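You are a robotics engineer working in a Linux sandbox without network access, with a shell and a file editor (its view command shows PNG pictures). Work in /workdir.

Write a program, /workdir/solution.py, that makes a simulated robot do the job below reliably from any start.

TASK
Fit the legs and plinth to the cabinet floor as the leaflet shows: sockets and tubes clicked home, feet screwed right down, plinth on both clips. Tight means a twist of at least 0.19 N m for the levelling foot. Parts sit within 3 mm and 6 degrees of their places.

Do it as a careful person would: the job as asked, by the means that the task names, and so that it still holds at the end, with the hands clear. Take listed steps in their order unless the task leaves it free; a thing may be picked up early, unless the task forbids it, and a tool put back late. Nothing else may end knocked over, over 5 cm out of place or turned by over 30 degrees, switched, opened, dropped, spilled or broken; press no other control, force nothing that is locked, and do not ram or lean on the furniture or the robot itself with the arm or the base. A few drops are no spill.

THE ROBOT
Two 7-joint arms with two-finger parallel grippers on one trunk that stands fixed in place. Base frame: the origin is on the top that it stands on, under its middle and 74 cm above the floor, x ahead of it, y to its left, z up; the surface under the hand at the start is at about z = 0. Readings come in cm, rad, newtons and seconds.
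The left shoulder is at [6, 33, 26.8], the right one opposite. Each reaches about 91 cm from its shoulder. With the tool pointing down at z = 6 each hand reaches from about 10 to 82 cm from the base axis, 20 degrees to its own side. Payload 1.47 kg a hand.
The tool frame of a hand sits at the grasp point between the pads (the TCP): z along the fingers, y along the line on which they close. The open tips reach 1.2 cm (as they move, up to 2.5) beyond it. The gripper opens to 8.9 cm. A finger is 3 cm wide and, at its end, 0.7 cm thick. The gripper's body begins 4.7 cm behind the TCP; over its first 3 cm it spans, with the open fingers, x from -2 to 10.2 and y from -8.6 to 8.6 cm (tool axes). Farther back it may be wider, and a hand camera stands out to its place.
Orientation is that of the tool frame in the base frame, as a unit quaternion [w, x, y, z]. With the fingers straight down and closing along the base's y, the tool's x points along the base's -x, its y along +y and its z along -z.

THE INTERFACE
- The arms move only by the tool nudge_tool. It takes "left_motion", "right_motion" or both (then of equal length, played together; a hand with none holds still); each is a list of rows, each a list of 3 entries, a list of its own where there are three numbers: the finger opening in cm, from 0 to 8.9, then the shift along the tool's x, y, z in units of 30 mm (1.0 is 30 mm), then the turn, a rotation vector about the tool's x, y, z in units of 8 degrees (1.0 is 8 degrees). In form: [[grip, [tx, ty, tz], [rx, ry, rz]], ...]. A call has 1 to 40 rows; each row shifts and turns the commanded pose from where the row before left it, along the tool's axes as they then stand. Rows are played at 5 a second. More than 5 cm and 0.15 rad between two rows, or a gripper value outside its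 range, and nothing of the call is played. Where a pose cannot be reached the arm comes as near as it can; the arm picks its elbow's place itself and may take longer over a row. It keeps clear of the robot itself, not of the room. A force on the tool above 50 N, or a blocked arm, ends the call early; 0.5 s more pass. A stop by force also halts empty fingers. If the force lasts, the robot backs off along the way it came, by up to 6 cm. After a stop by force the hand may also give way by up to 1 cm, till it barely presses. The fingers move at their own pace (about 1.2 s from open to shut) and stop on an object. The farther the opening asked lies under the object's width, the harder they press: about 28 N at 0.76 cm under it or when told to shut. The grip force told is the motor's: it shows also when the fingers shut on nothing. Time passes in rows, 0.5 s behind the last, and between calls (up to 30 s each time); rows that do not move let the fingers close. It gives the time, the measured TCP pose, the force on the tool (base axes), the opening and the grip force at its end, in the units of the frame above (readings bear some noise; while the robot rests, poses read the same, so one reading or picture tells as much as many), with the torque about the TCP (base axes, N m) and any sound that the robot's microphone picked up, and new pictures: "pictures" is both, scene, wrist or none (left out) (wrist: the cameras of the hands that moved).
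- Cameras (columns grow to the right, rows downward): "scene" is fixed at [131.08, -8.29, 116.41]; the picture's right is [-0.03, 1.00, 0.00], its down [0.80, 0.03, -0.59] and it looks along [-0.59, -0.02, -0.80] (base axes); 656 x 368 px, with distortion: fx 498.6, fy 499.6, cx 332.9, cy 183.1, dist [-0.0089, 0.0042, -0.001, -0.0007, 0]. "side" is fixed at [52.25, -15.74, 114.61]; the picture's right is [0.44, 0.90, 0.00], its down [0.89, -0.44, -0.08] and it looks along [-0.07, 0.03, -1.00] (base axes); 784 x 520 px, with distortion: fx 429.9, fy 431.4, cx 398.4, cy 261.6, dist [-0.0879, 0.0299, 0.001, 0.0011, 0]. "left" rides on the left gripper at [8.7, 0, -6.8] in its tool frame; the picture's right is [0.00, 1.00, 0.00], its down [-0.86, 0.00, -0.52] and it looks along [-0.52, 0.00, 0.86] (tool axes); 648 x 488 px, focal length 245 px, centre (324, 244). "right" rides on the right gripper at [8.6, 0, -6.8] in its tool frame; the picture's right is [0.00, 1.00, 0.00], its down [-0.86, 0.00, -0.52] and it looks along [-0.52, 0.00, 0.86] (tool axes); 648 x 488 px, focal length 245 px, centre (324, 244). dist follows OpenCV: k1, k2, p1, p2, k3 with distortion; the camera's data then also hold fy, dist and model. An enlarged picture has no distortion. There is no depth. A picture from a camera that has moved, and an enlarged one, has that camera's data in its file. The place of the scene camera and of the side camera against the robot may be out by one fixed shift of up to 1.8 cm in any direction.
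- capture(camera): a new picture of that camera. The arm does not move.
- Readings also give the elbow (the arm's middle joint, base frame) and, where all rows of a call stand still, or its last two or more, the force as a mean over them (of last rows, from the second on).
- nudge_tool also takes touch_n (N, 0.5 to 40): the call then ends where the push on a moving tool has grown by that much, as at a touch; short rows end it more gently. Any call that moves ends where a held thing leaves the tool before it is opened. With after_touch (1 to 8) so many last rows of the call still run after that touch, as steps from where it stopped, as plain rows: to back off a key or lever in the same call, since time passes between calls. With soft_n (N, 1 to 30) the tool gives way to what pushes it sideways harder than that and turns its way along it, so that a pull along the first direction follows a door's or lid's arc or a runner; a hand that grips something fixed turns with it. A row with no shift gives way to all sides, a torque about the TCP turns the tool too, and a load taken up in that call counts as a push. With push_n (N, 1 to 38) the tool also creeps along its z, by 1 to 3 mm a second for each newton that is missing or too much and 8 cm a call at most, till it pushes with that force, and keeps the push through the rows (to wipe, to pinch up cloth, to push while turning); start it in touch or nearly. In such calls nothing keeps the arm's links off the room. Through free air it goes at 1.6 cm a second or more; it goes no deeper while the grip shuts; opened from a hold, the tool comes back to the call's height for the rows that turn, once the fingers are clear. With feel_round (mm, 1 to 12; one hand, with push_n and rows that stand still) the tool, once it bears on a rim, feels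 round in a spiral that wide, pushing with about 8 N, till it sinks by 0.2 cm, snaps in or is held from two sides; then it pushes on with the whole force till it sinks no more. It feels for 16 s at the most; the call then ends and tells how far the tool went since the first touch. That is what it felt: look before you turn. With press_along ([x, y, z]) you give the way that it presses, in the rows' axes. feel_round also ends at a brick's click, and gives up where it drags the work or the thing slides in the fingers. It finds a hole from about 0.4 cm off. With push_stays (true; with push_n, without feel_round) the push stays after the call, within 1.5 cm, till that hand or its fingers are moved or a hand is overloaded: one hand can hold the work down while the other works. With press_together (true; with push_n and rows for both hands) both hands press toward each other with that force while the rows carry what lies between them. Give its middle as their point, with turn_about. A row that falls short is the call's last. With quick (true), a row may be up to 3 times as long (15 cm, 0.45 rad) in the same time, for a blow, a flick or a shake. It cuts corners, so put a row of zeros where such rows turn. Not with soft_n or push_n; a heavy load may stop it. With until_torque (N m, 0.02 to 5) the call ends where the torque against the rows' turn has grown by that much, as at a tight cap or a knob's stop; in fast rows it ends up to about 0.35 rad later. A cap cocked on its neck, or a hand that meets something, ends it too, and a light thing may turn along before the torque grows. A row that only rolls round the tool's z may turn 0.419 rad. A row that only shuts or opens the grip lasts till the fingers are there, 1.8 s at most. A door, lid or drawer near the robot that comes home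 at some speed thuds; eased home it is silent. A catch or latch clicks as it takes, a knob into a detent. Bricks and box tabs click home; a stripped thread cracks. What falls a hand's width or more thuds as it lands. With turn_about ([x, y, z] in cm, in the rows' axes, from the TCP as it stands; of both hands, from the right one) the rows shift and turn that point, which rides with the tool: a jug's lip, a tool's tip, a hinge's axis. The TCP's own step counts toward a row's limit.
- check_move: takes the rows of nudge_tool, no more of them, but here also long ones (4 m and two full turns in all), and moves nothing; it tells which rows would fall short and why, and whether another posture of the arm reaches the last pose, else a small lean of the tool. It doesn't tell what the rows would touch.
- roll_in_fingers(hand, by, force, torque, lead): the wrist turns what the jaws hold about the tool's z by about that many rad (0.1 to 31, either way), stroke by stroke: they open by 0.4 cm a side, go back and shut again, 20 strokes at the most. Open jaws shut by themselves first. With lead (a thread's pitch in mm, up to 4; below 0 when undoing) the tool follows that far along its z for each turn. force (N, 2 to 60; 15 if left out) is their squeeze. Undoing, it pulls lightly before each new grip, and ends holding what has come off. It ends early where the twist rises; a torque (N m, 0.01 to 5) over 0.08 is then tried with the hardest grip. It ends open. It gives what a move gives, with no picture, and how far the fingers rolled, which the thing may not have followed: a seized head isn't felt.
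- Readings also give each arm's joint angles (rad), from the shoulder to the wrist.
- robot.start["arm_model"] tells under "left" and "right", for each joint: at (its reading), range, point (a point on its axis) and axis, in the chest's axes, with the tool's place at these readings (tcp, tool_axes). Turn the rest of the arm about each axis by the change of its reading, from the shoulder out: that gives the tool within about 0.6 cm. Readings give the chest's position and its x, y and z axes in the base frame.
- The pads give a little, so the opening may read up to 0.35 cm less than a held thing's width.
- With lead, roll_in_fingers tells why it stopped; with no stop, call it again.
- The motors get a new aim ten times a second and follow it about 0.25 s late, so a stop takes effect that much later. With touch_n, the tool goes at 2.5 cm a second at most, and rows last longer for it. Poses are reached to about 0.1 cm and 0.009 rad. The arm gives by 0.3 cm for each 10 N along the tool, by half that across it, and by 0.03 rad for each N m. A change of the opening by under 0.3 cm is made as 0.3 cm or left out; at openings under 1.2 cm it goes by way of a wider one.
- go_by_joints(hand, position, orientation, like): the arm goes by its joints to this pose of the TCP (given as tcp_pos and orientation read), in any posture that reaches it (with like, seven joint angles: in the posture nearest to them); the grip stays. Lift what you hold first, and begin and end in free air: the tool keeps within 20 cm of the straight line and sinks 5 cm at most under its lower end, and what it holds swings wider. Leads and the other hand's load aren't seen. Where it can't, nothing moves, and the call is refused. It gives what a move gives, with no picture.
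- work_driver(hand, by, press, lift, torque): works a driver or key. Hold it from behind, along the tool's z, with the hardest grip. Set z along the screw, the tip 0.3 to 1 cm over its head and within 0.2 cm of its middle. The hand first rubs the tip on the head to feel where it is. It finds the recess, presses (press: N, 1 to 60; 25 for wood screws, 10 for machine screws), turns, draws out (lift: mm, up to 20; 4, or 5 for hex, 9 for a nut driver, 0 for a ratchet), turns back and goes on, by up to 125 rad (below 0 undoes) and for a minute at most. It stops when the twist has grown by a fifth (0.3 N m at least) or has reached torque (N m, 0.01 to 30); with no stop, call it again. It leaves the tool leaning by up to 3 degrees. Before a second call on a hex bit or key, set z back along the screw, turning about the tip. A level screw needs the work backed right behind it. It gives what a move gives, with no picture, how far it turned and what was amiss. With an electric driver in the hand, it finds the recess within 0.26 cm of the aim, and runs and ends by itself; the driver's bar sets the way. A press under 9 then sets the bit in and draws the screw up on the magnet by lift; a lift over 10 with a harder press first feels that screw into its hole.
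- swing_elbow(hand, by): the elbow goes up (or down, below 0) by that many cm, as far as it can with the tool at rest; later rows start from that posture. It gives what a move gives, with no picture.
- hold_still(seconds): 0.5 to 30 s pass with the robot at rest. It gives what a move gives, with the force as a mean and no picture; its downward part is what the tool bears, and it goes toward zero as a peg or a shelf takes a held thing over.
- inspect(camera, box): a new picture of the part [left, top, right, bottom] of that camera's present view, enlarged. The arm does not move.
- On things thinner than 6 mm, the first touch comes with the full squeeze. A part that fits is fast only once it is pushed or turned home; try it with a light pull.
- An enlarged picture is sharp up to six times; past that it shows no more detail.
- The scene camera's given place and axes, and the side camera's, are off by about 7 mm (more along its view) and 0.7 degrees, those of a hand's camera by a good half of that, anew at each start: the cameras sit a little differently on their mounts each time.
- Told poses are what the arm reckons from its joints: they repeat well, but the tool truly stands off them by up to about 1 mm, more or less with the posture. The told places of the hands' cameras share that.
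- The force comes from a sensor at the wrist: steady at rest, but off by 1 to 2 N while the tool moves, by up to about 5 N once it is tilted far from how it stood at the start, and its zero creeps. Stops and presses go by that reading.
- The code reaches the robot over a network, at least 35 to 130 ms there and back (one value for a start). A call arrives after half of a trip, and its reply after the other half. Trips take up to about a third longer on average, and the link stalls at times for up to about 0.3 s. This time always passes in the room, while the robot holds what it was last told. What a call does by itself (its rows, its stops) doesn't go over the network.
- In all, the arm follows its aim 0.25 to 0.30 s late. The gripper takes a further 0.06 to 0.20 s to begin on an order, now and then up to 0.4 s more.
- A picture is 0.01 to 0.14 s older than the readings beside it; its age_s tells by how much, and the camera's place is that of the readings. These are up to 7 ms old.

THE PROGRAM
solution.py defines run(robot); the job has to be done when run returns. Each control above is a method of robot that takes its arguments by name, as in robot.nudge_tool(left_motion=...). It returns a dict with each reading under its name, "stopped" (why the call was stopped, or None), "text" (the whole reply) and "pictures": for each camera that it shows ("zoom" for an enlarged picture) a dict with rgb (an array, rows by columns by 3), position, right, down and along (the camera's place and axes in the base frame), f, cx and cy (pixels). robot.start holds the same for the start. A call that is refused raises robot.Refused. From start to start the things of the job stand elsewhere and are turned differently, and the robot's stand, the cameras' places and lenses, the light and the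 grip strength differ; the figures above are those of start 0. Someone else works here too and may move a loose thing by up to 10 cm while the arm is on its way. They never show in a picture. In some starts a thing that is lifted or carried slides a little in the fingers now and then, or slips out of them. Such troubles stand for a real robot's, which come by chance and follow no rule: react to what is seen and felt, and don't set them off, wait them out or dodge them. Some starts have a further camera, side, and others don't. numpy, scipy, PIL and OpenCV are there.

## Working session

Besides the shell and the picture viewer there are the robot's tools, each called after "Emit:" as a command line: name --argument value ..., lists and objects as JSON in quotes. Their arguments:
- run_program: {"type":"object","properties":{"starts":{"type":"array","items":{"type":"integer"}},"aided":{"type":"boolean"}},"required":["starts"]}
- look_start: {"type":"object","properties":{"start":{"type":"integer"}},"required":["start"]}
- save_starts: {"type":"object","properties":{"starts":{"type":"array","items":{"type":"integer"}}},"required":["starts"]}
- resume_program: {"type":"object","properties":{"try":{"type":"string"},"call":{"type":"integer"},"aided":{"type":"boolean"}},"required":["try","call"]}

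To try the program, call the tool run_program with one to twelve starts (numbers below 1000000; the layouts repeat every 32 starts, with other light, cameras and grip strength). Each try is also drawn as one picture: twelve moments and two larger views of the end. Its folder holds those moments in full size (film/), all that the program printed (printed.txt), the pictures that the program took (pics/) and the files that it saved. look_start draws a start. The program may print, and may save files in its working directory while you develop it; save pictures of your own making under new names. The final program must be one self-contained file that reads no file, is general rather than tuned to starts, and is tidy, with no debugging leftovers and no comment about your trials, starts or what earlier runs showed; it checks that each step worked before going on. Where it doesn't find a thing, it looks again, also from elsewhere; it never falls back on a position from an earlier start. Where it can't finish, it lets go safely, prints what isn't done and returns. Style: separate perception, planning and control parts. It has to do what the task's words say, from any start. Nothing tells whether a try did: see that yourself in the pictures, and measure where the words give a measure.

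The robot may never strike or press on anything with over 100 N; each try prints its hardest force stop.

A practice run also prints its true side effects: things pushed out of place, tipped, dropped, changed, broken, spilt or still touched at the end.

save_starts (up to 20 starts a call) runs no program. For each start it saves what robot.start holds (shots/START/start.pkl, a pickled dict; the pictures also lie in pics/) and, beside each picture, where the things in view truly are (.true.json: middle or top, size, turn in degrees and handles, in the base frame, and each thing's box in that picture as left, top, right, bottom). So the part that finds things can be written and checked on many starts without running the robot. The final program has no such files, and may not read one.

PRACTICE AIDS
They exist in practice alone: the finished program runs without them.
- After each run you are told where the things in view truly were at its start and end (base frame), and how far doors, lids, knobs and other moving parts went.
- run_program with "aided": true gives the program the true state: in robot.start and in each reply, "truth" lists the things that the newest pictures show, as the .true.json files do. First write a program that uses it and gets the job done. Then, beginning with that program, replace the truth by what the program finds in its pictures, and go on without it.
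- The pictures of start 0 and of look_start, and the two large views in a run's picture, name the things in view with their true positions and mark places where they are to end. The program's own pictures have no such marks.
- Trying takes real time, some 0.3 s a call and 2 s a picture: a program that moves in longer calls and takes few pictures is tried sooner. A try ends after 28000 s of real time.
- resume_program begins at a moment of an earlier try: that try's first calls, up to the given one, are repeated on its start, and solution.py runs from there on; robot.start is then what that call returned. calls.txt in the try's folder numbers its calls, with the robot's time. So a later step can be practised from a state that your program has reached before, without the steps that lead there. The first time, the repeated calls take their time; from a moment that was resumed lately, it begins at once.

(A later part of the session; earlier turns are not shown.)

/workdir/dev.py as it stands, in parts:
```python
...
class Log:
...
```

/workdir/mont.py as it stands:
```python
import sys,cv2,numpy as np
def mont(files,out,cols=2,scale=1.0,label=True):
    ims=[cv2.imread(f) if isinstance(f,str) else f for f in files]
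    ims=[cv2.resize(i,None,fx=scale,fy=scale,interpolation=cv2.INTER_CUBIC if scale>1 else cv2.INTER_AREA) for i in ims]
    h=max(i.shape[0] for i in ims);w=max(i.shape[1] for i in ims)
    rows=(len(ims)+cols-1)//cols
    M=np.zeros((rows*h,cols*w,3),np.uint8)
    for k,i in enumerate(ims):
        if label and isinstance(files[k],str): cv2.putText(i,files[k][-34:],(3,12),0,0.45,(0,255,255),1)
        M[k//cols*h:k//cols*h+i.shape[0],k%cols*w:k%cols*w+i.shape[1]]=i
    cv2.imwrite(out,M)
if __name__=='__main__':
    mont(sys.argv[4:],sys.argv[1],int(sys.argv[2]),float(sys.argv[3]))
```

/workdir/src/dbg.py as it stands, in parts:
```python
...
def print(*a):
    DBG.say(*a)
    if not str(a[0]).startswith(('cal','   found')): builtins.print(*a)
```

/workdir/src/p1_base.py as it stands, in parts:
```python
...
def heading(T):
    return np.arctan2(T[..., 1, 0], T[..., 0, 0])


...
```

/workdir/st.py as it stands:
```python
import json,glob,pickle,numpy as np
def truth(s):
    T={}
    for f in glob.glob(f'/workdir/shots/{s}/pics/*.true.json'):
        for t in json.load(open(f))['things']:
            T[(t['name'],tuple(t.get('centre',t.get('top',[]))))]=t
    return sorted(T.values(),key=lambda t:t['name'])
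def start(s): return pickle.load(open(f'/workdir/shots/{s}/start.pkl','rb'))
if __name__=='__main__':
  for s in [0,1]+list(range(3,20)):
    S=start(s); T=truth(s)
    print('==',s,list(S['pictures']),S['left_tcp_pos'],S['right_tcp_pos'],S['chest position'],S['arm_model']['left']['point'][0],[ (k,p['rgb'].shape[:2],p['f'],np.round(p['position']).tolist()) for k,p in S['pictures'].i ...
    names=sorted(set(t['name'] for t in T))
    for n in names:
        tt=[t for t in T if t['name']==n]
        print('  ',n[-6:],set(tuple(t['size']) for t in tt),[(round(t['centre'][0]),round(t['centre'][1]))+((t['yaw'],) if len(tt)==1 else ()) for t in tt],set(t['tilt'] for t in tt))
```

```bash
cd /workdir && cat lg.sh ed.py show.py dev.py build.py; cat runs/016_start4/dbg.txt | cut -c1-220
```

```text
#!/bin/bash
# lg.sh run from-pattern
awk -v p="$2" '$0~p{f=1} f' /workdir/runs/$1/dbg.txt | grep -v 'held thing left the tool\|heard: snap\|  in [0-9]' | sed 's/  */ /g; s/\[ /[/g; s/ \]/]/g' | cut -c1-${3:-170}
def sub(f,*pairs):
    p='/workdir/src/'+f+'.py'; s=open(p).read()
    for a,b in zip(pairs[::2],pairs[1::2]):
        assert s.count(a)==1,(f,s.count(a),a); s=s.replace(a,b)
    open(p,'w').write(s)
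def between(f,a,b,new):
    p='/workdir/src/'+f+'.py'; s=open(p).read(); assert s.count(a)==1,(f,s.count(a),a); i=s.index(a); j=s.index(b,i+1) if b else len(s)
    open(p,'w').write(s[:i]+new+s[j:])
exec(open('/workdir/dev.py').read())
# show.py cols size run:1,2,f3,v7 ...
ims=[]; size=int(sys.argv[2])
for a in sys.argv[3:]:
    d,l=a.split(':'); L=Log(d)
    for i in l.split(','):
        im=draw(L.view(int(i[1:])),[],mask=False) if i[0]=='v' else L.tile(int(i.lstrip('f')),size,i[0]=='f'); k=size/max(im.shape); ims.append(cv2.resize(im,None,fx=k,fy=k,interpolation=cv2.INTER_AREA))
mont(ims,'/workdir/tmp/m.png',int(sys.argv[1]),1)
import pickle,sys,time,glob,json,numpy as np,cv2
sys.path.insert(0,"/workdir")
from mont import mont
import st
for f in sorted(glob.glob('/workdir/src/p[1-4]*.py')): exec(compile(open(f).read(),f,'exec'))
np.set_printoptions(precision=2,suppress=True,linewidth=170)
def toolof(r,h): return pose(r[h+'_tcp_pos'],Rotation.from_quat(np.roll(r[h+'_orientation'],-1)).as_matrix())
def campose(P): return pose(P['position'],np.array([P['right'],P['down'],P['along']]).T)
def survey_log(s):
    S=st.start(s); K={h:Kinematics(S['arm_model'][h],np.array(S['chest position'])) for h in HANDS}
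    cams={h:Camera(inverse(toolof(S,h))@campose(S['pictures'][h])) for h in HANDS}
    V=[]
    for h,tag,P,r in pickle.load(open(f'/workdir/runs/008_start{s}/log.pkl','rb')):
        o=HANDS[1-HANDS.index(h)]
        arms=np.vstack([*K[o].balls(r[o+'_joint angles']),carry(toolof(r,o),hand_balls(8.9)),K[h].balls(r[h+'_joint angles'])[0]])
        v=View(P,cams[h],r[h+'_finger_gap'],arms); v.hand,v.tag,v.r=h,tag,r; V.append(v)
    return cams,V,K
def calibrated(s):
    cams,V,K=survey_log(s); P={}
    for h in HANDS: P[h]=calibrate(cams[h],[v for v in V if v.hand==h],rad(135))
    return cams,V,K,P
NAMES={'leg socket':SOCKET,'leg tube':TUBE,'plinth clip':CLIP,'levelling foot':FOOT,'plinth board':PLINTH,'cabinet floor panel':PANEL}
def oldview(f,h):
    P,last,tr=pickle.load(open('/workdir/runs/'+f+'.pkl','rb')); P['rgb']=cv2.imread('/workdir/runs/'+f+'.png')[:,:,::-1].copy()
    c=np.load('/workdir/tmp/cal0_%s.npy'%h[0]); cam=Camera(inverse(toolof(last,h))@campose(P),pose(c[:3],Rotation.from_rotvec(c[3:6]).as_matrix()),np.array([205,208,215.]))
    v=View(P,cam,last[h+'_finger_gap'],np.zeros((0,4))); v.truth,v.r=tr,last; return v
def draw(v,things,crop=None,size=500,others=(),mask=True):
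    im=v.rgb[:,:,::-1].copy(); im=255*(im/255)**.7
    if mask: im[...,2]+=40*(1-v.open_sight)
    o,k=np.zeros(2),1.
    if crop is not None:
        uv=v.project(apply(crop.pose,crop.shape.vertices))[0]; c=(uv.min(0)+uv.max(0))/2; w=np.ptp(uv,axis=0).max()*1.3; k=size/w; o=c-w/2
        im=cv2.warpAffine(im,np.array([[k,0,-k*o[0]],[0,k,-k*o[1]]]),(size,size),flags=cv2.INTER_CUBIC)
    im=np.clip(im,0,255).astype(np.uint8)
    for t in things:
        p=visible_edges(t,v,[x for x in others if x is not t])[0]
        if len(p):
            for u in (v.project(p)[0]-o)*k: cv2.circle(im,tuple(np.round(u*16).astype(int).tolist()),16 if crop is not None else 0,(0,255,255),-1,cv2.LINE_AA if crop is not None else 8,4)
    return im
def true_thing(t):
    sh=NAMES[t['name']]; c=t['centre']
    if sh is TUBE and t['tilt']>45: return Thing(sh,pose([c[0],c[1],0])@turn(Z,rad(t['yaw']+90))@sh.lying(90))
    return Thing(sh,pose([c[0],c[1],t['foot_top_z'][0]])@turn(Z,rad(t['yaw']))@sh.lying(0))
def truths(T): return [true_thing(t) for t in T if t['name'] in NAMES]
def centred(v,T,sh): return min([t for t in T if t.shape is sh],key=lambda t:np.linalg.norm(v.project(t.centre)[0]-v.size/2))
import io,contextlib,re
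def run_truth(d):
    return None
SH={x.name:x for x in list(globals().values()) if isinstance(x,Shape)}
class Log:
    def __init__(s,d):
        s.d=pickle.load(open(glob.glob(f'/workdir/runs/{d}/dbg.pkl')[0],'rb')); s.cams={h:Camera(**{k:c[k] for k in('told','error','white')}) for h,c in s.d['end']['cams'].items()}; s.fits=s.d['fits']; s.name=d
    def view(s,i):
        e=s.d['views'][i]; v=View(dict(e['P'],rgb=cv2.imdecode(e['jpg'],1)),s.cams[e['hand']],e['gap'],e['arms']); v.tool,v.truth,v.hand,v.call=e['tool'],e['truth'],e['hand'],e['call']; return v
    def fit(s,i):
        f=s.fits[i]; U=lambda p:Thing(SH[p[0]],p[1]); return s.view(f['view']),U(f['a']),U(f['b']),[U(o) for o in f['others']]
    def tile(s,i,size=400,full=False):
        v,a,b,O=s.fit(i); im=draw(v,[b],None if full else b,size,[o for o in O if o.shape in SEATS]); cv2.putText(im,'%s #%d %s %.2f'%(s.name[-7:],i,s.fits[i]['tag'],s.fits[i]['share']),(3,14),0,.5,(0,0,255),1); return im
import glob,sys
final='final' in sys.argv
src=''.join(open(f).read() for f in sorted(glob.glob('/workdir/src/p[1-4]*.py')))
if final: src=''.join(l for l in src.splitlines(True) if not l.rstrip().endswith('#DBG'))
else: src+=open('/workdir/src/dbg.py').read()
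compile(src,'solution.py','exec'); open('/workdir/solution.py','w').write(src); print(len(src.splitlines()),'lines')
17 t24 cal 8 [-0.273 -0.015  0.054] [0.29 0.03 0.55] 0.0095
33 t44 cal 11 [-0.264 -0.054  0.053] [0.23 0.03 0.54] 0.0116
46 t59 cal 8 [-0.041 -0.221  1.58 ] [ 0.04  0.58 -0.29] 0.0167
54 t67 cal 9 [ 0.057 -0.16   1.595] [ 0.13  0.45 -0.32] 0.0224
54 t67    found socket [25.2  5.8  2. ] 0 0.69
54 t67    found socket [10.3 14.1  2. ] 0 0.67
54 t67    found socket [15.9 -8.4  2.1] 0 0.63
54 t67 world 15 missing [] views 29
54 t67 CHECKPOINT socket
54 t67 take socket [30.3 10.9  2. ] right ((0, 3.1, 1.3), '1.00 1.10') [0. 0.]
58 t103   pre #0 0.17 [-0.66  0.85  0.  ] [  0.    0.  -13.2] true[3.55 0.27 0.05] tilt 0
58 t103 Trying again: a socket is not where it was.
69 t120 world 15 missing [] views 35
69 t120 take socket [33.2 11.9  2.1] right ((0, 3.1, 1.3), '1.00 1.10') [0. 0.]
72 t135   pre #1 0.66 [-0.01  0.01  0.  ] [ 0.   0.  -0.9] true[0.02 0.04 0.05] tilt 0
78 t144    found steady 0.79 free 0.78 moved 0.06
78 t144   held #2 0.79 [0. 0. 0.] [0. 0. 0.] true[-0.   -0.07  0.07] tilt 1
78 t144   mate #3 0.95 [0.1  0.04 0.  ] [0. 0. 0.] 
82 t149  enter 0.98 False
82 t149  in 0.98 [-0.5, 0.7, 2.0]
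88 t158    > nudge_tool  heard: snap
88 t158  press 1 -0.95 -1.08 [0.1, -0.3, 35.9] [0.24 0.09]
91 t161   seat #4 0.76 [-0.13 -0.08 -0.01] [ 0.   0.  -1.2] true[ 0.04 -0.02  0.06] tilt 0
91 t161 CHECKPOINT socket
91 t161 take socket [25.2  5.8  2.1] right ((0, 3.1, 1.3), '1.00 1.10') [0. 0.]
94 t168   pre #5 0.71 [-0.06 -0.02  0.  ] [0.  0.  1.1] true[0.05 0.03 0.05] tilt 0
100 t176    found steady 0.78 free 0.81 moved 0.26
100 t176   held #6 0.78 [0. 0. 0.] [0. 0. 0.] true[-0.07  0.03 -0.03] tilt 0
100 t176   mate #7 0.90 [ 0.11 -0.06 -0.  ] [0. 0. 0.] 
104 t181  enter 1.74 True
105 t184    > nudge_tool it sank and bears again, or is held from two sides the right tool went since the first touch: [-0.05, -0.04, -0.68]
105 t184  in 1.06 [0.0, -0.2, 0.9]
111 t193    > nudge_tool  heard: snap
111 t193  press 1 -0.94 -1.08 [0.4, 1.7, 36.2] [0.19 0.23]
112 t194    > nudge_tool the held thing left the tool 
114 t195   seat #8 0.79 [-0.14  0.03  0.03] [0.  0.  0.1] true[-0.05 -0.01  0.02] tilt 0
114 t195 CHECKPOINT socket
114 t195 take socket [15.9 -8.4  2.1] right ((0, 3.1, 1.3), '1.00 1.10') [0. 0.]
117 t201   pre #9 0.70 [ 0.04 -0.    0.  ] [0.  0.  0.7] true[0.   0.03 0.05] tilt 0
123 t211    found steady 0.76 free 0.78 moved 0.17
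123 t211   held #10 0.76 [0. 0. 0.] [0. 0. 0.] true[-0.09 -0.   -0.04] tilt 0
123 t211   mate #11 1.00 [-0.14  0.04 -0.  ] [0. 0. 0.] 
127 t217  enter 1.05 True
127 t217  in 1.05 [1.5, -0.4, 0.6]
133 t227    > nudge_tool  heard: snap
133 t227  press 1 -0.95 -1.16 [0.7, 0.3, 36.1] [0.14 0.26]
134 t228    > nudge_tool the held thing left the tool 
136 t228   seat #12 0.76 [-0.16  0.    0.03] [0.  0.  1.8] true[ 0.02 -0.03  0.02] tilt 0
136 t228 CHECKPOINT socket
136 t228 take socket [10.3 14.1  2. ] right ((0, 3.5, 0.9), '1.00 1.50') [15. 15.]
139 t232   pre #13 0.62 [0.01 0.02 0.  ] [ 0.   0.  -0.6] true[-0.07 -0.02  0.05] tilt 0
145 t241    found steady 0.70 free 0.79 moved 0.29
145 t241   held #14 0.70 [0. 0. 0.] [0. 0. 0.] true[-0.1   0.04  0.01] tilt 0
145 t241   mate #15 1.00 [-0.12 -0.    0.03] [0. 0. 0.] 
149 t247  enter 1.05 True
149 t247  in 1.05 [0.0, -0.4, 0.3]
155 t255    > nudge_tool the force on the tool passed its limit at 50 N (the readings are from after the stop) heard: snap | stops so far: 1, the hardest at 50 N
155 t255  press 1 -0.94 -1.13 [0.3, -1.9, 1.4] [-0.03  0.14]
156 t256    > nudge_tool  stops so far: 1, the hardest at 50 N
157 t256   seat #16 0.74 [-0.11  0.03  0.01] [ 0.   0.  -0.9] true[-0.03 -0.06  0.04] tilt 0
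157 t256 CHECKPOINT tube
158 t259    > go_by_joints  stops so far: 1, the hardest at 50 N
159 t261    > nudge_tool  stops so far: 1, the hardest at 50 N
164 t264    > go_by_joints  stops so far: 1, the hardest at 50 N
169 t269    > go_by_joints  stops so far: 1, the hardest at 50 N
173 t269  ends [ 84. -18.   2.] [[0.95, 0.78], [0.85, 0.79], [0.87, 0.7]]
173 t269  ends [72. -6.  2.] [[0.93, 0.81], [0.91, 0.71], [0.89, 0.74]]
173 t269  ends [ 72. -23.   2.] [[0.96, 0.88], [0.9, 0.81], [0.98, 0.87]]
173 t269  ends [ 66. -16.   2.] [[0.86, 0.81], [0.89, 0.72], [0.98, 0.81]]
173 t269 take tube [ 66.3 -16.3   1.5] right ((0, 6, 0.6), '1.00 1.02') [30. 60.]
174 t274    > nudge_tool  stops so far: 1, the hardest at 50 N
175 t280    > go_by_joints  stops so far: 1, the hardest at 50 N
176 t280   pre #17 0.82 [0.01 0.04 0.  ] [ 0.   0.  -0.2] true[ 0.06 -0.07 -0.05] tilt 90
177 t280    > nudge_tool  stops so far: 1, the hardest at 50 N
178 t283    > nudge_tool  stops so far: 1, the hardest at 50 N
179 t284    > nudge_tool  stops so far: 1, the hardest at 50 N
180 t286    > nudge_tool  stops so far: 1, the hardest at 50 N
181 t287    > go_by_joints  stops so far: 1, the hardest at 50 N
182 t290    > go_by_joints  stops so far: 1, the hardest at 50 N
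183 t290    found steady 0.55 free 0.88 moved 0.56
183 t290   held #18 0.88 [0.33 0.01 0.05] [ 0. -3.  0.] true[ 0.02 -0.01  0.07] tilt 2
183 t290   mate #19 0.46 [-0.09  0.1   0.15] [0. 0. 0.] true[ 0.05 -0.09  0.05] tilt 0
184 t292    > nudge_tool  stops so far: 1, the hardest at 50 N
185 t292    > nudge_tool  stops so far: 1, the hardest at 50 N
186 t293    > nudge_tool  stops so far: 1, the hardest at 50 N
187 t295    > nudge_tool the force on the tool changed by as much as was asked stops so far: 1, the hardest at 50 N
187 t295  enter 4.71 True
188 t299    > nudge_tool it sank and bears again, or is held from two sides the right tool went since the first touch: [-0.02, -0.08, -2.23] | stops so far: 1, the hardest at 50 N
188 t299  in 2.51 [0.1, -0.3, 0.9]
189 t300    > nudge_tool  stops so far: 1, the hardest at 50 N
190 t301    > nudge_tool  stops so far: 1, the hardest at 50 N
191 t302    > nudge_tool  stops so far: 1, the hardest at 50 N
192 t304    > go_by_joints  stops so far: 1, the hardest at 50 N
193 t306    > go_by_joints  stops so far: 1, the hardest at 50 N
194 t307    > nudge_tool the force on the tool changed by as much as was asked stops so far: 1, the hardest at 50 N
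195 t310    > nudge_tool  heard: snap | stops so far: 1, the hardest at 50 N
195 t310  press 1 -0.94 -1.08 [0.2, -0.7, 36.8] [0.02 0.05]
196 t311    > nudge_tool the held thing left the tool stops so far: 1, the hardest at 50 N
197 t312    > nudge_tool  stops so far: 1, the hardest at 50 N
198 t312   seat #20 0.88 [ 0.02 -0.04  0.22] [0. 0. 0.] true[-0.17  0.02 -0.22] tilt 0
198 t312 CHECKPOINT tube
198 t312 take tube [72.1 -6.2  1.5] right ((0, 7.3, -0.2), '0.50 1.50') [36. 60.]
199 t315    > nudge_tool  stops so far: 1, the hardest at 50 N
200 t318    > go_by_joints  stops so far: 1, the hardest at 50 N
201 t318   pre #21 0.79 [0.03 0.   0.  ] [ 0.   0.  -0.3] true[-0.01 -0.03 -0.05] tilt 90
202 t319    > nudge_tool  stops so far: 1, the hardest at 50 N
203 t322    > nudge_tool  stops so far: 1, the hardest at 50 N
204 t323    > nudge_tool  stops so far: 1, the hardest at 50 N
205 t324    > nudge_tool  stops so far: 1, the hardest at 50 N
206 t326    > go_by_joints  stops so far: 1, the hardest at 50 N
206 t326    > REFUSED go_by_joints it found no way there; nothing moved
207 t327    > go_by_joints  stops so far: 1, the hardest at 50 N
208 t329    > go_by_joints  stops so far: 1, the hardest at 50 N
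209 t329    found steady 0.84 free 0.96 moved 0.37
209 t329   held #22 0.96 [ 0.1  -0.04  0.1 ] [-0. -3.  0.] true[ 0.01 -0.04  0.11] tilt 0
209 t329   mate #23 0.45 [ 0.1  -0.27 -0.17] [0. 0. 0.] true[ 0.19 -0.07  0.05] tilt 0
210 t330    > nudge_tool  stops so far: 1, the hardest at 50 N
211 t331    > nudge_tool  stops so far: 1, the hardest at 50 N
212 t332    > nudge_tool  stops so far: 1, the hardest at 50 N
213 t334    > nudge_tool the force on the tool changed by as much as was asked stops so far: 1, the hardest at 50 N
213 t334  enter 4.65 True
214 t337    > nudge_tool it sank and bears again, or is held from two sides the right tool went since the first touch: [-0.06, 0.11, -2.21] | stops so far: 1, the hardest at 50 N
214 t337  in 2.44 [-0.1, -0.6, 1.4]
215 t338    > nudge_tool  stops so far: 1, the hardest at 50 N
216 t340    > nudge_tool  stops so far: 1, the hardest at 50 N
217 t341    > nudge_tool  stops so far: 1, the hardest at 50 N
218 t342    > go_by_joints  stops so far: 1, the hardest at 50 N
219 t344    > go_by_joints  stops so far: 1, the hardest at 50 N
220 t345    > nudge_tool the force on the tool changed by as much as was asked stops so far: 1, the hardest at 50 N
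221 t349    > nudge_tool  heard: snap | stops so far: 1, the hardest at 50 N
221 t349  press 1 -0.93 -1.34 [1.4, -0.3, 35.1] [0.21 0.09]
222 t350    > nudge_tool the held thing left the tool stops so far: 1, the hardest at 50 N
223 t351    > nudge_tool  stops so far: 1, the hardest at 50 N
224 t351   seat #24 0.83 [-0.22  0.18  0.24] [0. 0. 0.] true[ 0.07 -0.2  -0.24] tilt 0
224 t351 CHECKPOINT tube
224 t351 take tube [ 84.2 -18.4   1.5] right ((0, 4.4, 0.3), '0.25 1.31') [30.  0.]
225 t356    > nudge_tool  stops so far: 1, the hardest at 50 N
226 t358    > go_by_joints  stops so far: 1, the hardest at 50 N
227 t358   pre #25 0.72 [-0.09 -0.03  0.  ] [-0. -0. -2.] true[ 0.02  0.1  -0.05] tilt 90
228 t358    > nudge_tool  stops so far: 1, the hardest at 50 N
229 t361    > nudge_tool  the right upper arm leant on something, up to 30 N | stops so far: 1, the hardest at 50 N
230 t362    > nudge_tool  the right upper arm leant on something, up to 30 N | stops so far: 1, the hardest at 50 N
231 t364    > nudge_tool  the right upper arm leant on something, up to 30 N | stops so far: 1, the hardest at 50 N
< truncated lines 227-231 >
...so far: 1, the hardest at 50 N
238 t375    > go_by_joints  stops so far: 1, the hardest at 50 N
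240 t377    > go_by_joints  stops so far: 1, the hardest at 50 N
242 t379    > go_by_joints  stops so far: 1, the hardest at 50 N
243 t379    found tube [47.4  1.2  3.3] 90 0.66
243 t379 world 9 missing [] views 71
244 t383    > go_by_joints  stops so far: 1, the hardest at 50 N
245 t386    > go_by_joints  stops so far: 1, the hardest at 50 N
247 t389    > go_by_joints  stops so far: 1, the hardest at 50 N
249 t392    > go_by_joints  stops so far: 1, the hardest at 50 N
250 t392  ends [47.  1.  3.] [[0.77, 0.96], [0.77, 0.95], [0.67, 0.91]]
250 t392 take tube [47.3  1.2  3.3] left ((0, 6, -0.2), '0.18 1.16') [36. 60.]
251 t395    > nudge_tool  stops so far: 1, the hardest at 50 N
252 t396    > go_by_joints  stops so far: 1, the hardest at 50 N
253 t396   pre #26 0.90 [-0.04  0.03  0.  ] [ 0.  -0.   0.2] true[-0.01 -0.13  0.05] tilt 90
254 t397    > nudge_tool  stops so far: 1, the hardest at 50 N
255 t400    > nudge_tool  stops so far: 1, the hardest at 50 N
256 t401    > nudge_tool  stops so far: 1, the hardest at 50 N
257 t402    > nudge_tool  stops so far: 1, the hardest at 50 N
258 t404    > go_by_joints  stops so far: 1, the hardest at 50 N
259 t408    > go_by_joints  stops so far: 1, the hardest at 50 N
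260 t408    found steady 0.59 free 0.83 moved 0.23
260 t408   held #27 0.59 [0. 0. 0.] [0. 0. 0.] true[-0.08 -0.04 -0.01] tilt 0
260 t408   mate #28 0.61 [ 0.02  0.15 -0.04] [0. 0. 0.] true[-0.11 -0.07  0.05] tilt 0
261 t409    > nudge_tool  stops so far: 1, the hardest at 50 N
262 t411    > nudge_tool  stops so far: 1, the hardest at 50 N
262 t411  enter 4.01 False
263 t413    > nudge_tool  stops so far: 1, the hardest at 50 N
263 t413  in 2.54 [0.8, -1.1, 0.6]
264 t414    > nudge_tool  stops so far: 1, the hardest at 50 N
265 t415    > nudge_tool  stops so far: 1, the hardest at 50 N
266 t416    > nudge_tool  stops so far: 1, the hardest at 50 N
267 t419    > go_by_joints  stops so far: 1, the hardest at 50 N
268 t420    > go_by_joints  stops so far: 1, the hardest at 50 N
269 t421    > nudge_tool the force on the tool changed by as much as was asked stops so far: 1, the hardest at 50 N
270 t425    > nudge_tool  heard: snap | stops so far: 1, the hardest at 50 N
270 t425  press 1 -0.93 -1.16 [0.8, 0.6, 37.3] [ 0.34 -0.11]
271 t426    > nudge_tool the held thing left the tool stops so far: 1, the hardest at 50 N
272 t428    > nudge_tool  stops so far: 1, the hardest at 50 N
273 t428   seat #29 0.88 [-0.28 -0.05  0.21] [0. 0. 0.] true[ 0.08  0.11 -0.21] tilt 0
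273 t428 CHECKPOINT tube
273 t428 take tube [ 72.3 -23.5   1.5] right ((0, 3, 0.3), '0.88 1.50') [0. 0.]
274 t434    > go_by_joints  stops so far: 1, the hardest at 50 N
275 t436    > nudge_tool  stops so far: 1, the hardest at 50 N
276 t438    > go_by_joints  stops so far: 1, the hardest at 50 N
277 t438    > go_by_joints  stops so far: 1, the hardest at 50 N
278 t438   pre #30 0.67 [-0.11 -0.05  0.  ] [-0.  0.  1.] true[ 0.07  0.04 -0.05] tilt 90
279 t439    > nudge_tool  stops so far: 1, the hardest at 50 N
280 t442    > nudge_tool  stops so far: 1, the hardest at 50 N
281 t443    > nudge_tool  stops so far: 1, the hardest at 50 N
282 t445    > nudge_tool  stops so far: 1, the hardest at 50 N
283 t447    > go_by_joints  stops so far: 1, the hardest at 50 N
284 t448    > go_by_joints  stops so far: 1, the hardest at 50 N
285 t448    found steady 0.92 free 0.93 moved 0.14
285 t448   held #31 0.92 [0. 0. 0.] [0. 0. 0.] true[-0.11  0.06 -0.05] tilt 90
286 t451    > nudge_tool  stops so far: 1, the hardest at 50 N
287 t453    > nudge_tool the force on the tool changed by as much as was asked stops so far: 1, the hardest at 50 N
288 t454    > nudge_tool  stops so far: 1, the hardest at 50 N
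289 t455    > nudge_tool  stops so far: 1, the hardest at 50 N
289 t455 take tube [ 22.8 -11.9   1.6] right ((0, 7.3, 0.6), '1.00 1.50') [30. 60.]
290 t457    > nudge_tool  stops so far: 1, the hardest at 50 N
291 t458    > go_by_joints  stops so far: 1, the hardest at 50 N
292 t463    > go_by_joints  stops so far: 1, the hardest at 50 N
293 t463   pre #32 0.74 [-0.1   0.01  0.  ] [-0.  -0.   0.2] true[ 0.1   0.04 -0.11] tilt 90
294 t464    > nudge_tool  stops so far: 1, the hardest at 50 N
295 t466    > nudge_tool  stops so far: 1, the hardest at 50 N
296 t467    > nudge_tool  stops so far: 1, the hardest at 50 N
297 t469    > nudge_tool  stops so far: 1, the hardest at 50 N
298 t471    > go_by_joints  stops so far: 1, the hardest at 50 N
299 t474    > go_by_joints  stops so far: 1, the hardest at 50 N
300 t474    found steady 0.72 free 1.00 moved 1.24
300 t474   held #33 1.00 [ 0.11 -0.07  0.37] [ 0.  -9.6  0. ] true[-0.05 -0.06  0.13] tilt 7
300 t474   mate #34 0.75 [-0.04  0.08  0.06] [0. 0. 0.] true[-0.09 -0.02  0.05] tilt 0
301 t475    > go_by_joints  stops so far: 1, the hardest at 50 N
302 t475    found steady 0.89 free 0.97 moved 0.35
302 t475   held #35 0.89 [0. 0. 0.] [0. 0. 0.] true[-0.04 -0.01  0.13] tilt 3
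302 t475   mate #36 0.71 [-0.21  0.09  0.25] [0. 0. 0.] true[ 0.07 -0.21  0.05] tilt 0
303 t476    > nudge_tool  stops so far: 1, the hardest at 50 N
304 t477    > nudge_tool  stops so far: 1, the hardest at 50 N
305 t478    > nudge_tool  stops so far: 1, the hardest at 50 N
306 t481    > nudge_tool  stops so far: 1, the hardest at 50 N
306 t481  enter 4.0 False
307 t482    > nudge_tool  stops so far: 1, the hardest at 50 N
307 t482  in 2.63 [-0.2, -0.6, 2.0]
308 t483    > nudge_tool  stops so far: 1, the hardest at 50 N
309 t485    > nudge_tool  stops so far: 1, the hardest at 50 N
310 t486    > nudge_tool  stops so far: 1, the hardest at 50 N
311 t487    > go_by_joints  stops so far: 1, the hardest at 50 N
312 t488    > go_by_joints  stops so far: 1, the hardest at 50 N
313 t490    > nudge_tool the force on the tool changed by as much as was asked stops so far: 1, the hardest at 50 N
314 t493    > nudge_tool  heard: snap | stops so far: 1, the hardest at 50 N
314 t493  press 1 -0.94 -1.1 [-0.9, -0.6, 37.3] [0.13 0.1 ]
315 t495    > nudge_tool the held thing left the tool stops so far: 1, the hardest at 50 N
316 t496    > nudge_tool  stops so far: 1, the hardest at 50 N
317 t496   seat #37 0.92 [-0.01 -0.08  0.21] [0. 0. 0.] true[-0.19  0.09 -0.21] tilt 0
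317 t496 CHECKPOINT clip
317 t496 take clip [36.5 17.8  1.7] right ((0, 1.3, 0.55), '1.00 0.22') [0. 0.]
318 t498    > nudge_tool  stops so far: 1, the hardest at 50 N
319 t500    > go_by_joints  stops so far: 1, the hardest at 50 N
320 t502    > go_by_joints  stops so far: 1, the hardest at 50 N
321 t502   pre #38 0.76 [-0.06  0.04  0.  ] [0.  0.  0.1] true[0.01 0.02 0.17] tilt 0
322 t503    > nudge_tool  stops so far: 1, the hardest at 50 N
323 t505    > nudge_tool  stops so far: 1, the hardest at 50 N
324 t507    > nudge_tool  stops so far: 1, the hardest at 50 N
325 t509    > nudge_tool  stops so far: 1, the hardest at 50 N
326 t512    > go_by_joints  stops so far: 1, the hardest at 50 N
327 t513    > go_by_joints  stops so far: 1, the hardest at 50 N
328 t513    found steady 0.58 free 0.67 moved 0.15
328 t513   held #39 0.58 [0. 0. 0.] [0. 0. 0.] true[-0.07  0.01  0.26] tilt 0
328 t513   mate #40 0.68 [-0.09 -0.17  0.  ] [0. 0. 0.] true[-0.01  0.06  0.  ] tilt 0
329 t514    > nudge_tool  stops so far: 1, the hardest at 50 N
330 t515    > nudge_tool  stops so far: 1, the hardest at 50 N
331 t516    > nudge_tool  stops so far: 1, the hardest at 50 N
332 t518    > nudge_tool  stops so far: 1, the hardest at 50 N
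332 t518  enter 11.88 False
333 t522    > nudge_tool  stops so far: 1, the hardest at 50 N
333 t522  in 5.16 [0.3, -0.5, -0.3]
334 t523    > nudge_tool  stops so far: 1, the hardest at 50 N
335 t525    > nudge_tool  stops so far: 1, the hardest at 50 N
336 t525   seat #41 0.87 [-0.13 -0.03 -0.12] [0.  0.  0.5] true[0.   0.03 0.3 ] tilt 0
336 t525 CHECKPOINT clip
336 t525 take clip [26.5 24.1  1.7] right ((0, 1.3, 0.55), '1.00 0.22') [0. 0.]
337 t526    > nudge_tool  stops so far: 1, the hardest at 50 N
338 t528    > go_by_joints  stops so far: 1, the hardest at 50 N
339 t534    > go_by_joints  stops so far: 1, the hardest at 50 N
340 t534   pre #42 0.75 [-0.06  0.06 -0.  ] [0.  0.  0.7] true[-0.05  0.02  0.18] tilt 0
341 t534    > nudge_tool  stops so far: 1, the hardest at 50 N
342 t537    > nudge_tool  stops so far: 1, the hardest at 50 N
343 t538    > nudge_tool  stops so far: 1, the hardest at 50 N
344 t540    > nudge_tool  stops so far: 1, the hardest at 50 N
345 t542    > go_by_joints the held thing left the tool heard: thud | stops so far: 1, the hardest at 50 N
345 t542    > DEV [ 0.81 -0.06  0.    2.22  0.    0.98  0.2 ] [ 1.03   0.311  0.007  1.908 -0.002  0.915  1.627]
345 t542 Trying again: the clip has left the fingers.
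346 t545    > go_by_joints  stops so far: 1, the hardest at 50 N
347 t547    > go_by_joints  stops so far: 1, the hardest at 50 N
348 t549    > nudge_tool  stops so far: 1, the hardest at 50 N
350 t550    > go_by_joints  stops so far: 1, the hardest at 50 N
352 t552    > go_by_joints  stops so far: 1, the hardest at 50 N
354 t555    > go_by_joints  stops so far: 1, the hardest at 50 N
356 t557    > go_by_joints  stops so far: 1, the hardest at 50 N
357 t557 world 6 missing [] views 92
357 t557 take clip [31.9 15.9  1.7] right ((0, 1.3, 0.55), '1.00 0.22') [0. 0.]
358 t564    > go_by_joints  stops so far: 1, the hardest at 50 N
359 t565    > nudge_tool  stops so far: 1, the hardest at 50 N
360 t567    > go_by_joints  stops so far: 1, the hardest at 50 N
361 t569    > go_by_joints  stops so far: 1, the hardest at 50 N
362 t569   pre #43 0.71 [-0.02 -0.04  0.  ] [ 0.   0.  -0.2] true[-0.05  0.1   0.17] tilt 0
363 t570    > nudge_tool  stops so far: 1, the hardest at 50 N
364 t573    > nudge_tool  stops so far: 1, the hardest at 50 N
365 t574    > nudge_tool  stops so far: 1, the hardest at 50 N
366 t576    > nudge_tool  stops so far: 1, the hardest at 50 N
367 t576    > go_by_joints  stops so far: 1, the hardest at 50 N
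368 t579    > go_by_joints  stops so far: 1, the hardest at 50 N
369 t579    found steady 0.75 free 0.77 moved 0.22
369 t579   held #44 0.75 [0. 0. 0.] [0. 0. 0.] true[-0.11 -0.05  0.17] tilt 0
369 t579   mate #45 0.71 [-0.1 -0.1  0. ] [0. 0. 0.] true[-0.01 -0.04  0.  ] tilt 0
370 t581    > nudge_tool  stops so far: 1, the hardest at 50 N
371 t582    > nudge_tool  stops so far: 1, the hardest at 50 N
372 t582    > nudge_tool  stops so far: 1, the hardest at 50 N
373 t585    > nudge_tool  stops so far: 1, the hardest at 50 N
373 t585  enter 11.73 False
374 t589    > nudge_tool  stops so far: 1, the hardest at 50 N
374 t589  in 5.28 [0.4, -0.1, -0.1]
375 t590    > nudge_tool  stops so far: 1, the hardest at 50 N
376 t592    > nudge_tool  stops so far: 1, the hardest at 50 N
377 t592   seat #46 0.93 [-0.16 -0.04 -0.15] [0.  0.  1.1] true[-0.01  0.1   0.33] tilt 0
377 t592 CHECKPOINT foot
377 t592 take foot [ 63.1 -23.2   2.4] right ((0, 4.6, 1.2), '1.00 1.50') [0. 0.]
378 t594    > nudge_tool  stops so far: 1, the hardest at 50 N
379 t596    > go_by_joints  stops so far: 1, the hardest at 50 N
380 t597    > go_by_joints  stops so far: 1, the hardest at 50 N
381 t597   pre #47 0.52 [-0.04 -0.04  0.  ] [0. 0. 0.] true[0.03 0.14 0.05] tilt 0
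382 t598    > nudge_tool  stops so far: 1, the hardest at 50 N
383 t600    > nudge_tool  stops so far: 1, the hardest at 50 N
384 t602    > nudge_tool  stops so far: 1, the hardest at 50 N
385 t603    > nudge_tool  stops so far: 1, the hardest at 50 N
386 t604    > go_by_joints  stops so far: 1, the hardest at 50 N
387 t606    > go_by_joints  stops so far: 1, the hardest at 50 N
388 t606    found steady 0.63 free 0.65 moved 0.23
388 t606   held #48 0.63 [0. 0. 0.] [0. 0. 0.] true[ 0.04  0.04 -0.07] tilt 0
388 t606   mate #49 0.73 [0.02 0.16 0.  ] [0. 0. 0.] true[ 0. -0.  0.] tilt 0
389 t607    > nudge_tool  stops so far: 1, the hardest at 50 N
390 t608    > nudge_tool  stops so far: 1, the hardest at 50 N
391 t609    > nudge_tool  stops so far: 1, the hardest at 50 N
392 t611    > nudge_tool the force on the tool changed by as much as was asked stops so far: 1, the hardest at 50 N
392 t611  enter 12.61 True
393 t619    > nudge_tool it sank and bears again, or is held from two sides the right tool went since the first touch: [-0.06, -0.15, -0.22] | stops so far: 1, the hardest at 50 N
393 t619  in 12.4 [1.8, 1.4, 0.0]
394 t620    > nudge_tool  stops so far: 1, the hardest at 50 N
395 t621    > nudge_tool  stops so far: 1, the hardest at 50 N
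396 t622    > nudge_tool  stops so far: 1, the hardest at 50 N
397 t623    > go_by_joints  stops so far: 1, the hardest at 50 N
398 t624    > nudge_tool  stops so far: 1, the hardest at 50 N
399 t628    > nudge_tool  stops so far: 1, the hardest at 50 N
400 t628    > nudge_tool  stops so far: 1, the hardest at 50 N
401 t629    > nudge_tool  stops so far: 1, the hardest at 50 N
402 t630    > nudge_tool  stops so far: 1, the hardest at 50 N
403 t631    > nudge_tool  stops so far: 1, the hardest at 50 N
404 t635    > nudge_tool  stops so far: 1, the hardest at 50 N
404 t635  stroke [ 0.03  0.29 -2.51] 2.662 [0.11, 0.0, 0.04] [0.8, 4.2, 2.6] None
405 t636    > nudge_tool  stops so far: 1, the hardest at 50 N
406 t640    > nudge_tool  stops so far: 1, the hardest at 50 N
407 t640    > nudge_tool  stops so far: 1, the hardest at 50 N
408 t641    > nudge_tool  stops so far: 1, the hardest at 50 N
409 t642    > nudge_tool  stops so far: 1, the hardest at 50 N
410 t643    > nudge_tool  stops so far: 1, the hardest at 50 N
411 t647    > nudge_tool  stops so far: 1, the hardest at 50 N
411 t647  stroke [-0.01  0.08 -2.96] 2.684 [-0.05, 0.08, 0.02] [-1.8, 1.6, 4.5] None
412 t649    > nudge_tool  stops so far: 1, the hardest at 50 N
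413 t652    > nudge_tool  stops so far: 1, the hardest at 50 N
414 t653    > nudge_tool  stops so far: 1, the hardest at 50 N
415 t654    > nudge_tool  stops so far: 1, the hardest at 50 N
416 t654    > nudge_tool  stops so far: 1, the hardest at 50 N
417 t656    > nudge_tool  stops so far: 1, the hardest at 50 N
418 t659    > nudge_tool  stops so far: 1, the hardest at 50 N
418 t659  stroke [-0.    0.09 -3.3 ] 2.527 [0.02, 0.07, 0.02] [-0.2, 2.2, 2.9] None
419 t660    > nudge_tool  stops so far: 1, the hardest at 50 N
420 t663    > nudge_tool  stops so far: 1, the hardest at 50 N
421 t679    > roll_in_fingers the twist at the wrist rose to the torque asked for stops so far: 1, the hardest at 50 N | fingers rolled: 2.723 | strokes: 3
421 t679  roll [ 0.01  0.06 -3.56] the twist at the wrist rose to the torque asked for ist at the wrist rose to the torque asked for
422 t681    > nudge_tool  stops so far: 1, the hardest at 50 N
423 t681   seat #50 0.83 [-0.    0.11 -0.03] [0. 0. 0.] true[ 0.04 -0.03  0.08] tilt 0
423 t681 CHECKPOINT foot
423 t681 take foot [ 51.7 -31.8   2.4] right ((0, 4.6, 1.2), '1.00 1.50') [0. 0.]
423 t681 END
```

```bash
cd /workdir && cat > lg.sh <<'E'
#!/bin/bash
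# lg.sh run from-pattern [width]
awk -v p="$2" '$0~p{f=1} f' /workdir/runs/$1/dbg.txt | sed 's/|\? *stops so far.* N//' | grep -v '> [a-z_]* *$' | grep -v 'nudge_tool the held thing left the tool *$\|nudge_tool  heard: snap\|  in [0-9]\|as much as was asked *$' | sed 's/  */ /g; s/\[ /[/g; s/ \]/]/g' | cut -c1-${3:-170}
E
./lg.sh 016_start4 '^224 t' | head -12; sed -n '225,240p' runs/016_start4/calls.txt | cut -c1-200; ls runs/016_start4 runs/016_start4/film; cat runs/016_start4/printed.txt | tail -20 | cut -c1-300
python3 - <<'E'
exec(open('/workdir/dev.py').read())
L=Log('016_start4')
for a,b in L.d['end']['things']: print(a,b[:3,3].round(1),np.degrees(heading(b)).round())
e=L.d['views'][L.fits[25]['view']]; print(e['joints'],e['tool'])
E
```

```text
224 t351 seat #24 0.83 [-0.22 0.18 0.24] [0. 0. 0.] true[0.07 -0.2 -0.24] tilt 0
224 t351 CHECKPOINT tube
224 t351 take tube [84.2 -18.4 1.5] right ((0, 4.4, 0.3), '0.25 1.31') [30. 0.]
227 t358 pre #25 0.72 [-0.09 -0.03 0.] [-0. -0. -2.] true[0.02 0.1 -0.05] tilt 90
229 t361 > nudge_tool the right upper arm leant on something, up to 30 N 
230 t362 > nudge_tool the right upper arm leant on something, up to 30 N 
231 t364 > nudge_tool the right upper arm leant on something, up to 30 N 
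232 t366 > go_by_joints the held thing left the tool
232 t366 Trying again: the tube has left the fingers.
243 t379 found tube [47.4 1.2 3.3] 90 0.66
243 t379 world 9 missing [] views 71
250 t392 ends [47. 1. 3.] [[0.77, 0.96], [0.77, 0.95], [0.67, 0.91]]
225 355.9 s nudge_tool
226 357.5 s go_by_joints
227 357.5 s capture
228 358.3 s nudge_tool
229 360.9 s nudge_tool
230 362.1 s nudge_tool
231 363.6 s nudge_tool
232 365.6 s go_by_joints
233 368.7 s go_by_joints
234 370.5 s nudge_tool
235 370.5 s capture
236 373.2 s go_by_joints
237 373.3 s capture
238 375.2 s go_by_joints
239 375.2 s capture
240 376.6 s go_by_joints
runs/016_start4:
calls.txt
dbg.pkl
dbg.txt
film
film.png
pics
printed.txt
solution.py

runs/016_start4/film:
00_0s.png
01_24s.png
02_51s.png
03_106s.png
04_139s.png
05_178s.png
06_240s.png
07_299s.png
08_375s.png
09_466s.png
10_579s.png
11_681s.png
  File "solution.py", line 1690, in run
    fitter.work()
    ~~~~~~~~~~~^^
  File "solution.py", line 1678, in work
    self.fit(*step)
    ~~~~~~~~^^^^^^^
  File "solution.py", line 1641, in fit
    self.bring(shape, station)
    ~~~~~~~~~~^^^^^^^^^^^^^^^^
  File "solution.py", line 1575, in bring
    arm = self.take(thing, transfer)
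  File "solution.py", line 1429, in take
    arm.set_gap(transfer.opening)
    ~~~~~~~~~~~^^^^^^^^^^^^^^^^^^
  File "solution.py", line 1202, in set_gap
    detour = [[gap - 0.7 * np.sign(gap - 5), STILL, STILL]] * (abs(gap - self.asked_gap) < 0.35)
             ~~~~~~~~~~~~~~~~~~~~~~~~~~~~~~~~~~~~~~~~~~~~~~~^~~~~~~~~~~~~~~~~~~~~~~~~~~~~~~~~~~~
TypeError: can't multiply sequence by non-int of type 'numpy.bool'
mast [0. 0. 0.] 0.0
things behind the mast [0. 0. 0.] 0.0
column [ 6. 33.  0.] 0.0
column [  6. -33.   0.] 0.0
panel [47.6 -4.1  0. ] 135.0
room [47.6 -4.1  0. ] 135.0
leaflet [ 42.  -39.1   0.5] 133.0
plinth [ 75.7 -32.5   0.4] 45.0
rack [ 75.7 -32.5   0. ] 45.0
foot [ 65.7 -34.1   0. ] 135.0
foot [ 51.7 -31.8   0. ] 135.0
foot [46.8  9.3 11.4] 135.0
foot [ 55.1 -41.    0. ] 135.0
tube [46.8  9.3  2.4] 135.0
tube [61.  -4.8  2.4] 135.0
tube [36.2 -1.3  2.4] 135.0
socket [36.2 -1.3  0.9] 135.0
socket [46.8  9.3  0.9] 135.0
clip [ 50.4 -15.4   5. ] 135.0
socket [61.  -4.8  0.9] 135.0
socket [ 50.4 -15.4   0.9] 135.0
tube [ 50.4 -15.4   2.4] 135.0
clip [36.2 -1.3  5. ] 135.0
[ 0.32  1.05 -0.02  0.98 -0.55  0.87 -0.29] [[  0.61   0.68   0.4   80.89]
 [  0.79  -0.53  -0.3  -16.85]
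 [  0.     0.5   -0.87   7.8 ]
 [  0.     0.     0.     1.  ]]
```

```bash
cd /workdir && ./lg.sh 016_start0 'CHECKPOINT tube' | grep -v 'steady' | head -90; ./lg.sh 016_start13 'CHECKPOINT' | tail -32
```

```text
142 t262 CHECKPOINT tube
159 t277 ends [60. -22. 2.] [[0.75, 0.88], [0.65, 0.87], [0.76, 0.95]]
159 t277 ends [78. -23. 2.] [[0.67, 0.9], [0.73, 0.95], [0.85, 0.94]]
159 t277 ends [68. -30. 2.] [[0.79, 0.99], [0.74, 0.92], [0.8, 0.97]]
159 t277 ends [62. -16. 2.] [[0.74, 0.93], [0.75, 0.83], [0.65, 0.85]]
159 t277 take tube [78. -23.4 1.5] right ((0, 7.3, 0.3), '0.65 1.50') [31. 60.]
162 t287 pre #16 0.86 [0.09 0.15 0.] [0. -0. -0.8] true[0.11 -0.03 -0.05] tilt 90
169 t299 held #17 0.88 [0. 0. 0.] [0. 0. 0.] true[0.1 -0.05 -0.1] tilt 1
169 t299 mate #18 0.73 [-0. -0.11 0.] [0. 0. 0.] true[-0.01 0.04 0.05] tilt 0
173 t304 enter 4.09 False
181 t319 press 1 -0.97 -1.13 [-0.3, 1.8, 35.7] [0.06 0.21]
184 t321 seat #19 0.88 [0.16 0.14 0.28] [0. 0. 0.] true[-0.16 -0.08 -0.28] tilt 0
184 t321 CHECKPOINT tube
184 t321 take tube [67.9 -30. 1.5] right ((0, 8.6, 0.3), '0.49 1.50') [31. 60.]
187 t327 pre #20 0.90 [0.01 0.07 0.] [0. -0. 0.8] true[-0. 0.03 -0.05] tilt 90
194 t338 held #21 0.99 [0. 0. 0.] [0. 0. 0.] true[0. -0.07 -0.08] tilt 0
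194 t338 mate #22 0.75 [0.02 0.03 -0.03] [0. 0. 0.] true[-0.03 0.01 0.05] tilt 0
198 t344 enter 3.98 False
206 t358 press 1 -0.96 -1.11 [-1.2, -0.4, 36.6] [0.08 0.01]
209 t360 seat #23 0.87 [-0.01 0.2 0.25] [0. 0. 0.] true[0.01 -0.15 -0.25] tilt 0
209 t360 CHECKPOINT tube
209 t360 take tube [60.1 -22.4 1.5] left ((0, 7.3, -0.2), '0.25 1.06') [39. 52.]
213 t369 pre #24 0.90 [0.04 0.06 0.] [0. 0. 0.] true[0.07 -0.14 -0.05] tilt 90
220 t380 held #25 0.87 [0.25 0.05 0.15] [0. 0.3 0.] true[-0.01 0.08 -0.] tilt 1
220 t380 mate #26 0.50 [0.07 -0.11 -0.09] [0. 0. 0.] true[-0.07 -0.18 0.05] tilt 0
224 t386 enter 4.03 False
232 t399 press 1 -0.91 -1.08 [-0.6, 0.6, 38.0] [0.04 -0.1]
235 t401 seat #27 0.90 [0.15 0.05 0.3] [0. 0. 0.] true[-0.2 0.04 -0.3] tilt 0
235 t401 CHECKPOINT tube
235 t401 take tube [62.3 -15.8 1.5] right ((0, 1.6, -0.2), '0.21 0.78') [31. 60.]
239 t410 pre #28 0.82 [0.05 -0.11 0.] [0. 0. -0.1] true[0.08 0.02 -0.05] tilt 90
246 t421 held #29 0.45 [0. 0. 0.] [0. 0. 0.] true[-0.01 0.09 0.1] tilt 1
250 t428 take tube [61.6 -23.9 5.1] right ((0, 6, 1.4), '1.00 1.50') [0. 0.]
255 t434 pre #30 0.85 [-0. 0.05 0.] [0. 0. 0.] true[0.09 -0.02 0.06] tilt 0
261 t443 held #31 0.64 [0. 0. 0.] [0. 0. 0.] true[0.06 0.1 0.09] tilt 1
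261 t443 mate #32 0.64 [-0.06 -0.04 0.] [0. 0. 0.] true[0.03 -0.01 0.05] tilt 0
265 t449 enter 3.96 False
272 t460 press 1 -0.97 -1.16 [-1.1, 0.0, 36.7] [0.01 0.21]
275 t462 seat #33 0.94 [0.09 0.09 0.24] [0. 0. 0.] true[-0.15 -0.1 -0.24] tilt 0
275 t462 CHECKPOINT clip
275 t462 take clip [31.6 12.2 1.7] right ((0, 1.3, 0.55), '1.00 0.22') [0. 0.]
279 t467 pre #34 0.79 [0.03 -0. 0.] [0. 0. 0.1] true[-0.02 -0. 0.17] tilt 0
286 t478 held #35 0.66 [0. 0. 0.] [0. 0. 0.] true[-0.06 0.04 0.3] tilt 0
286 t478 mate #36 0.72 [0.02 -0.09 0.] [0. 0. 0.] true[0.03 -0.06 0.] tilt 0
290 t484 enter 11.77 False
294 t489 held #37 0.58 [0. 0. 0.] [0. 0. 0.] true[-0.01 0.02 0.18] tilt 2
294 t489 mate #38 0.74 [0.02 -0.11 -0.] [0. 0. 0.] true[0.04 -0.07 0.] tilt 0
298 t494 enter 12.65 True
299 t500 > nudge_tool it sank and bears again, or is held from two sides the right tool went since the first touch: [-0.1, -0.06, -7.52]
302 t503 seat #39 0.90 [-0.18 0.04 -0.16] [0. 0. -2.3] true[0.11 0.03 0.34] tilt 0
302 t503 CHECKPOINT clip
302 t503 take clip [6.8 20.8 1.7] left ((0, 1.3, 0.55), '0.29 0.37') [30. 30.]
306 t509 pre #40 0.78 [-0.04 -0.02 0.] [0. 0. 0.5] true[0.14 -0. 0.17] tilt 0
312 t518 held #41 0.63 [0. 0. 0.] [0. 0. 0.] true[-0.09 -0.02 0.12] tilt 0
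312 t518 mate #42 0.81 [-0.06 -0.03 0.03] [0. 0. 0.] true[0.06 0.1 0.] tilt 0
316 t523 enter 12.75 True
317 t532 > nudge_tool the left tool went since the first touch: [0.04, 0.11, -7.69]
320 t534 seat #43 0.73 [-0.02 -0.22 -0.11] [0. 0. 3.9] true[-0.1 0.25 0.29] tilt 0
320 t534 CHECKPOINT foot
320 t534 take foot [55.1 -37.9 2.4] right ((0, 4.6, 1.2), '1.00 1.50') [0. 0.]
324 t542 pre #44 0.79 [-0.01 -0.05 0.] [0. 0. 0.] true[0.01 0.06 0.05] tilt 0
331 t551 held #45 0.61 [0. 0. 0.] [0. 0. 0.] true[-0.02 0.16 -0.04] tilt 0
331 t551 mate #46 0.75 [0.01 0.01 0.] [0. 0. 0.] true[0. 0.06 0.] tilt 0
335 t556 enter 12.37 True
343 t571 stroke [-0.03 0.03 -2.6] 2.69 [-0.07, 0.03, 0.05] [0.2, 3.1, 2.0] None
347 t580 stroke [-0.04 0.04 -2.99] 2.71 [-0.08, 0.02, 0.05] [-0.3, 0.3, 2.8] None
353 t592 stroke [-0. 0.06 -3.37] 2.529 [-0.02, 0.01, 0.04] [-0.7, 0.8, 2.2] None
356 t613 > roll_in_fingers the twist at the wrist rose to the torque asked for fingers rolled: 2.374 | strokes: 3
356 t613 roll [-0.05 0.02 -3.56] the twist at the wrist rose to the torque asked for ist at the wrist rose to the torque asked for
358 t614 seat #47 0.87 [-0.04 0.05 -0.06] [0. 0. 0.] true[0.02 0.01 0.11] tilt 0
358 t614 CHECKPOINT foot
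358 t614 take foot [43.2 -41.1 2.4] right ((0, 4.6, 1.2), '1.00 1.50') [0. 0.]
358 t614 END
105 t174 Trying again: the robot refused go_by_joints: it found no way there; nothing moved.
105 t174 take socket [18.3 20.9 2.1] right ((0, 3.1, 1.3), '1.00 1.10') [0. 0.]
105 t174 > REFUSED go_by_joints it found no way there; nothing moved
106 t176 > REFUSED go_by_joints it found no way there; nothing moved
107 t177 > REFUSED go_by_joints it found no way there; nothing moved
107 t177 > REFUSED go_by_joints it found no way there; nothing moved
107 t177 Trying again: the robot refused go_by_joints: it found no way there; nothing moved.
107 t177 take socket [18.3 20.9 2.1] right ((0, 3.1, 1.3), '1.00 1.10') [0. 0.]
107 t177 > REFUSED go_by_joints it found no way there; nothing moved
107 t177 > REFUSED go_by_joints it found no way there; nothing moved
107 t177 > REFUSED go_by_joints it found no way there; nothing moved
108 t178 > REFUSED go_by_joints it found no way there; nothing moved
108 t178 Trying again: the robot refused go_by_joints: it found no way there; nothing moved.
108 t178 take socket [18.3 20.9 2.1] right ((0, 3.1, 1.3), '1.00 1.10') [0. 0.]
108 t178 > REFUSED go_by_joints it found no way there; nothing moved
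108 t178 > REFUSED go_by_joints it found no way there; nothing moved
108 t178 > REFUSED go_by_joints it found no way there; nothing moved
108 t178 > REFUSED go_by_joints it found no way there; nothing moved
108 t178 Trying again: the robot refused go_by_joints: it found no way there; nothing moved.
108 t178 take socket [18.3 20.9 2.1] right ((0, 3.1, 1.3), '1.00 1.10') [0. 0.]
108 t178 > REFUSED go_by_joints it found no way there; nothing moved
108 t178 > REFUSED go_by_joints it found no way there; nothing moved
108 t178 > REFUSED go_by_joints it found no way there; nothing moved
108 t178 > REFUSED go_by_joints it found no way there; nothing moved
108 t178 Trying again: the robot refused go_by_joints: it found no way there; nothing moved.
108 t178 take socket [18.3 20.9 2.1] right ((0, 3.1, 1.3), '1.00 1.10') [0. 0.]
108 t178 > REFUSED go_by_joints it found no way there; nothing moved
108 t178 > REFUSED go_by_joints it found no way there; nothing moved
108 t178 > REFUSED go_by_joints it found no way there; nothing moved
108 t178 > REFUSED go_by_joints it found no way there; nothing moved
108 t178 Giving up: the robot refused go_by_joints: it found no way there; nothing moved.
108 t178 END
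```

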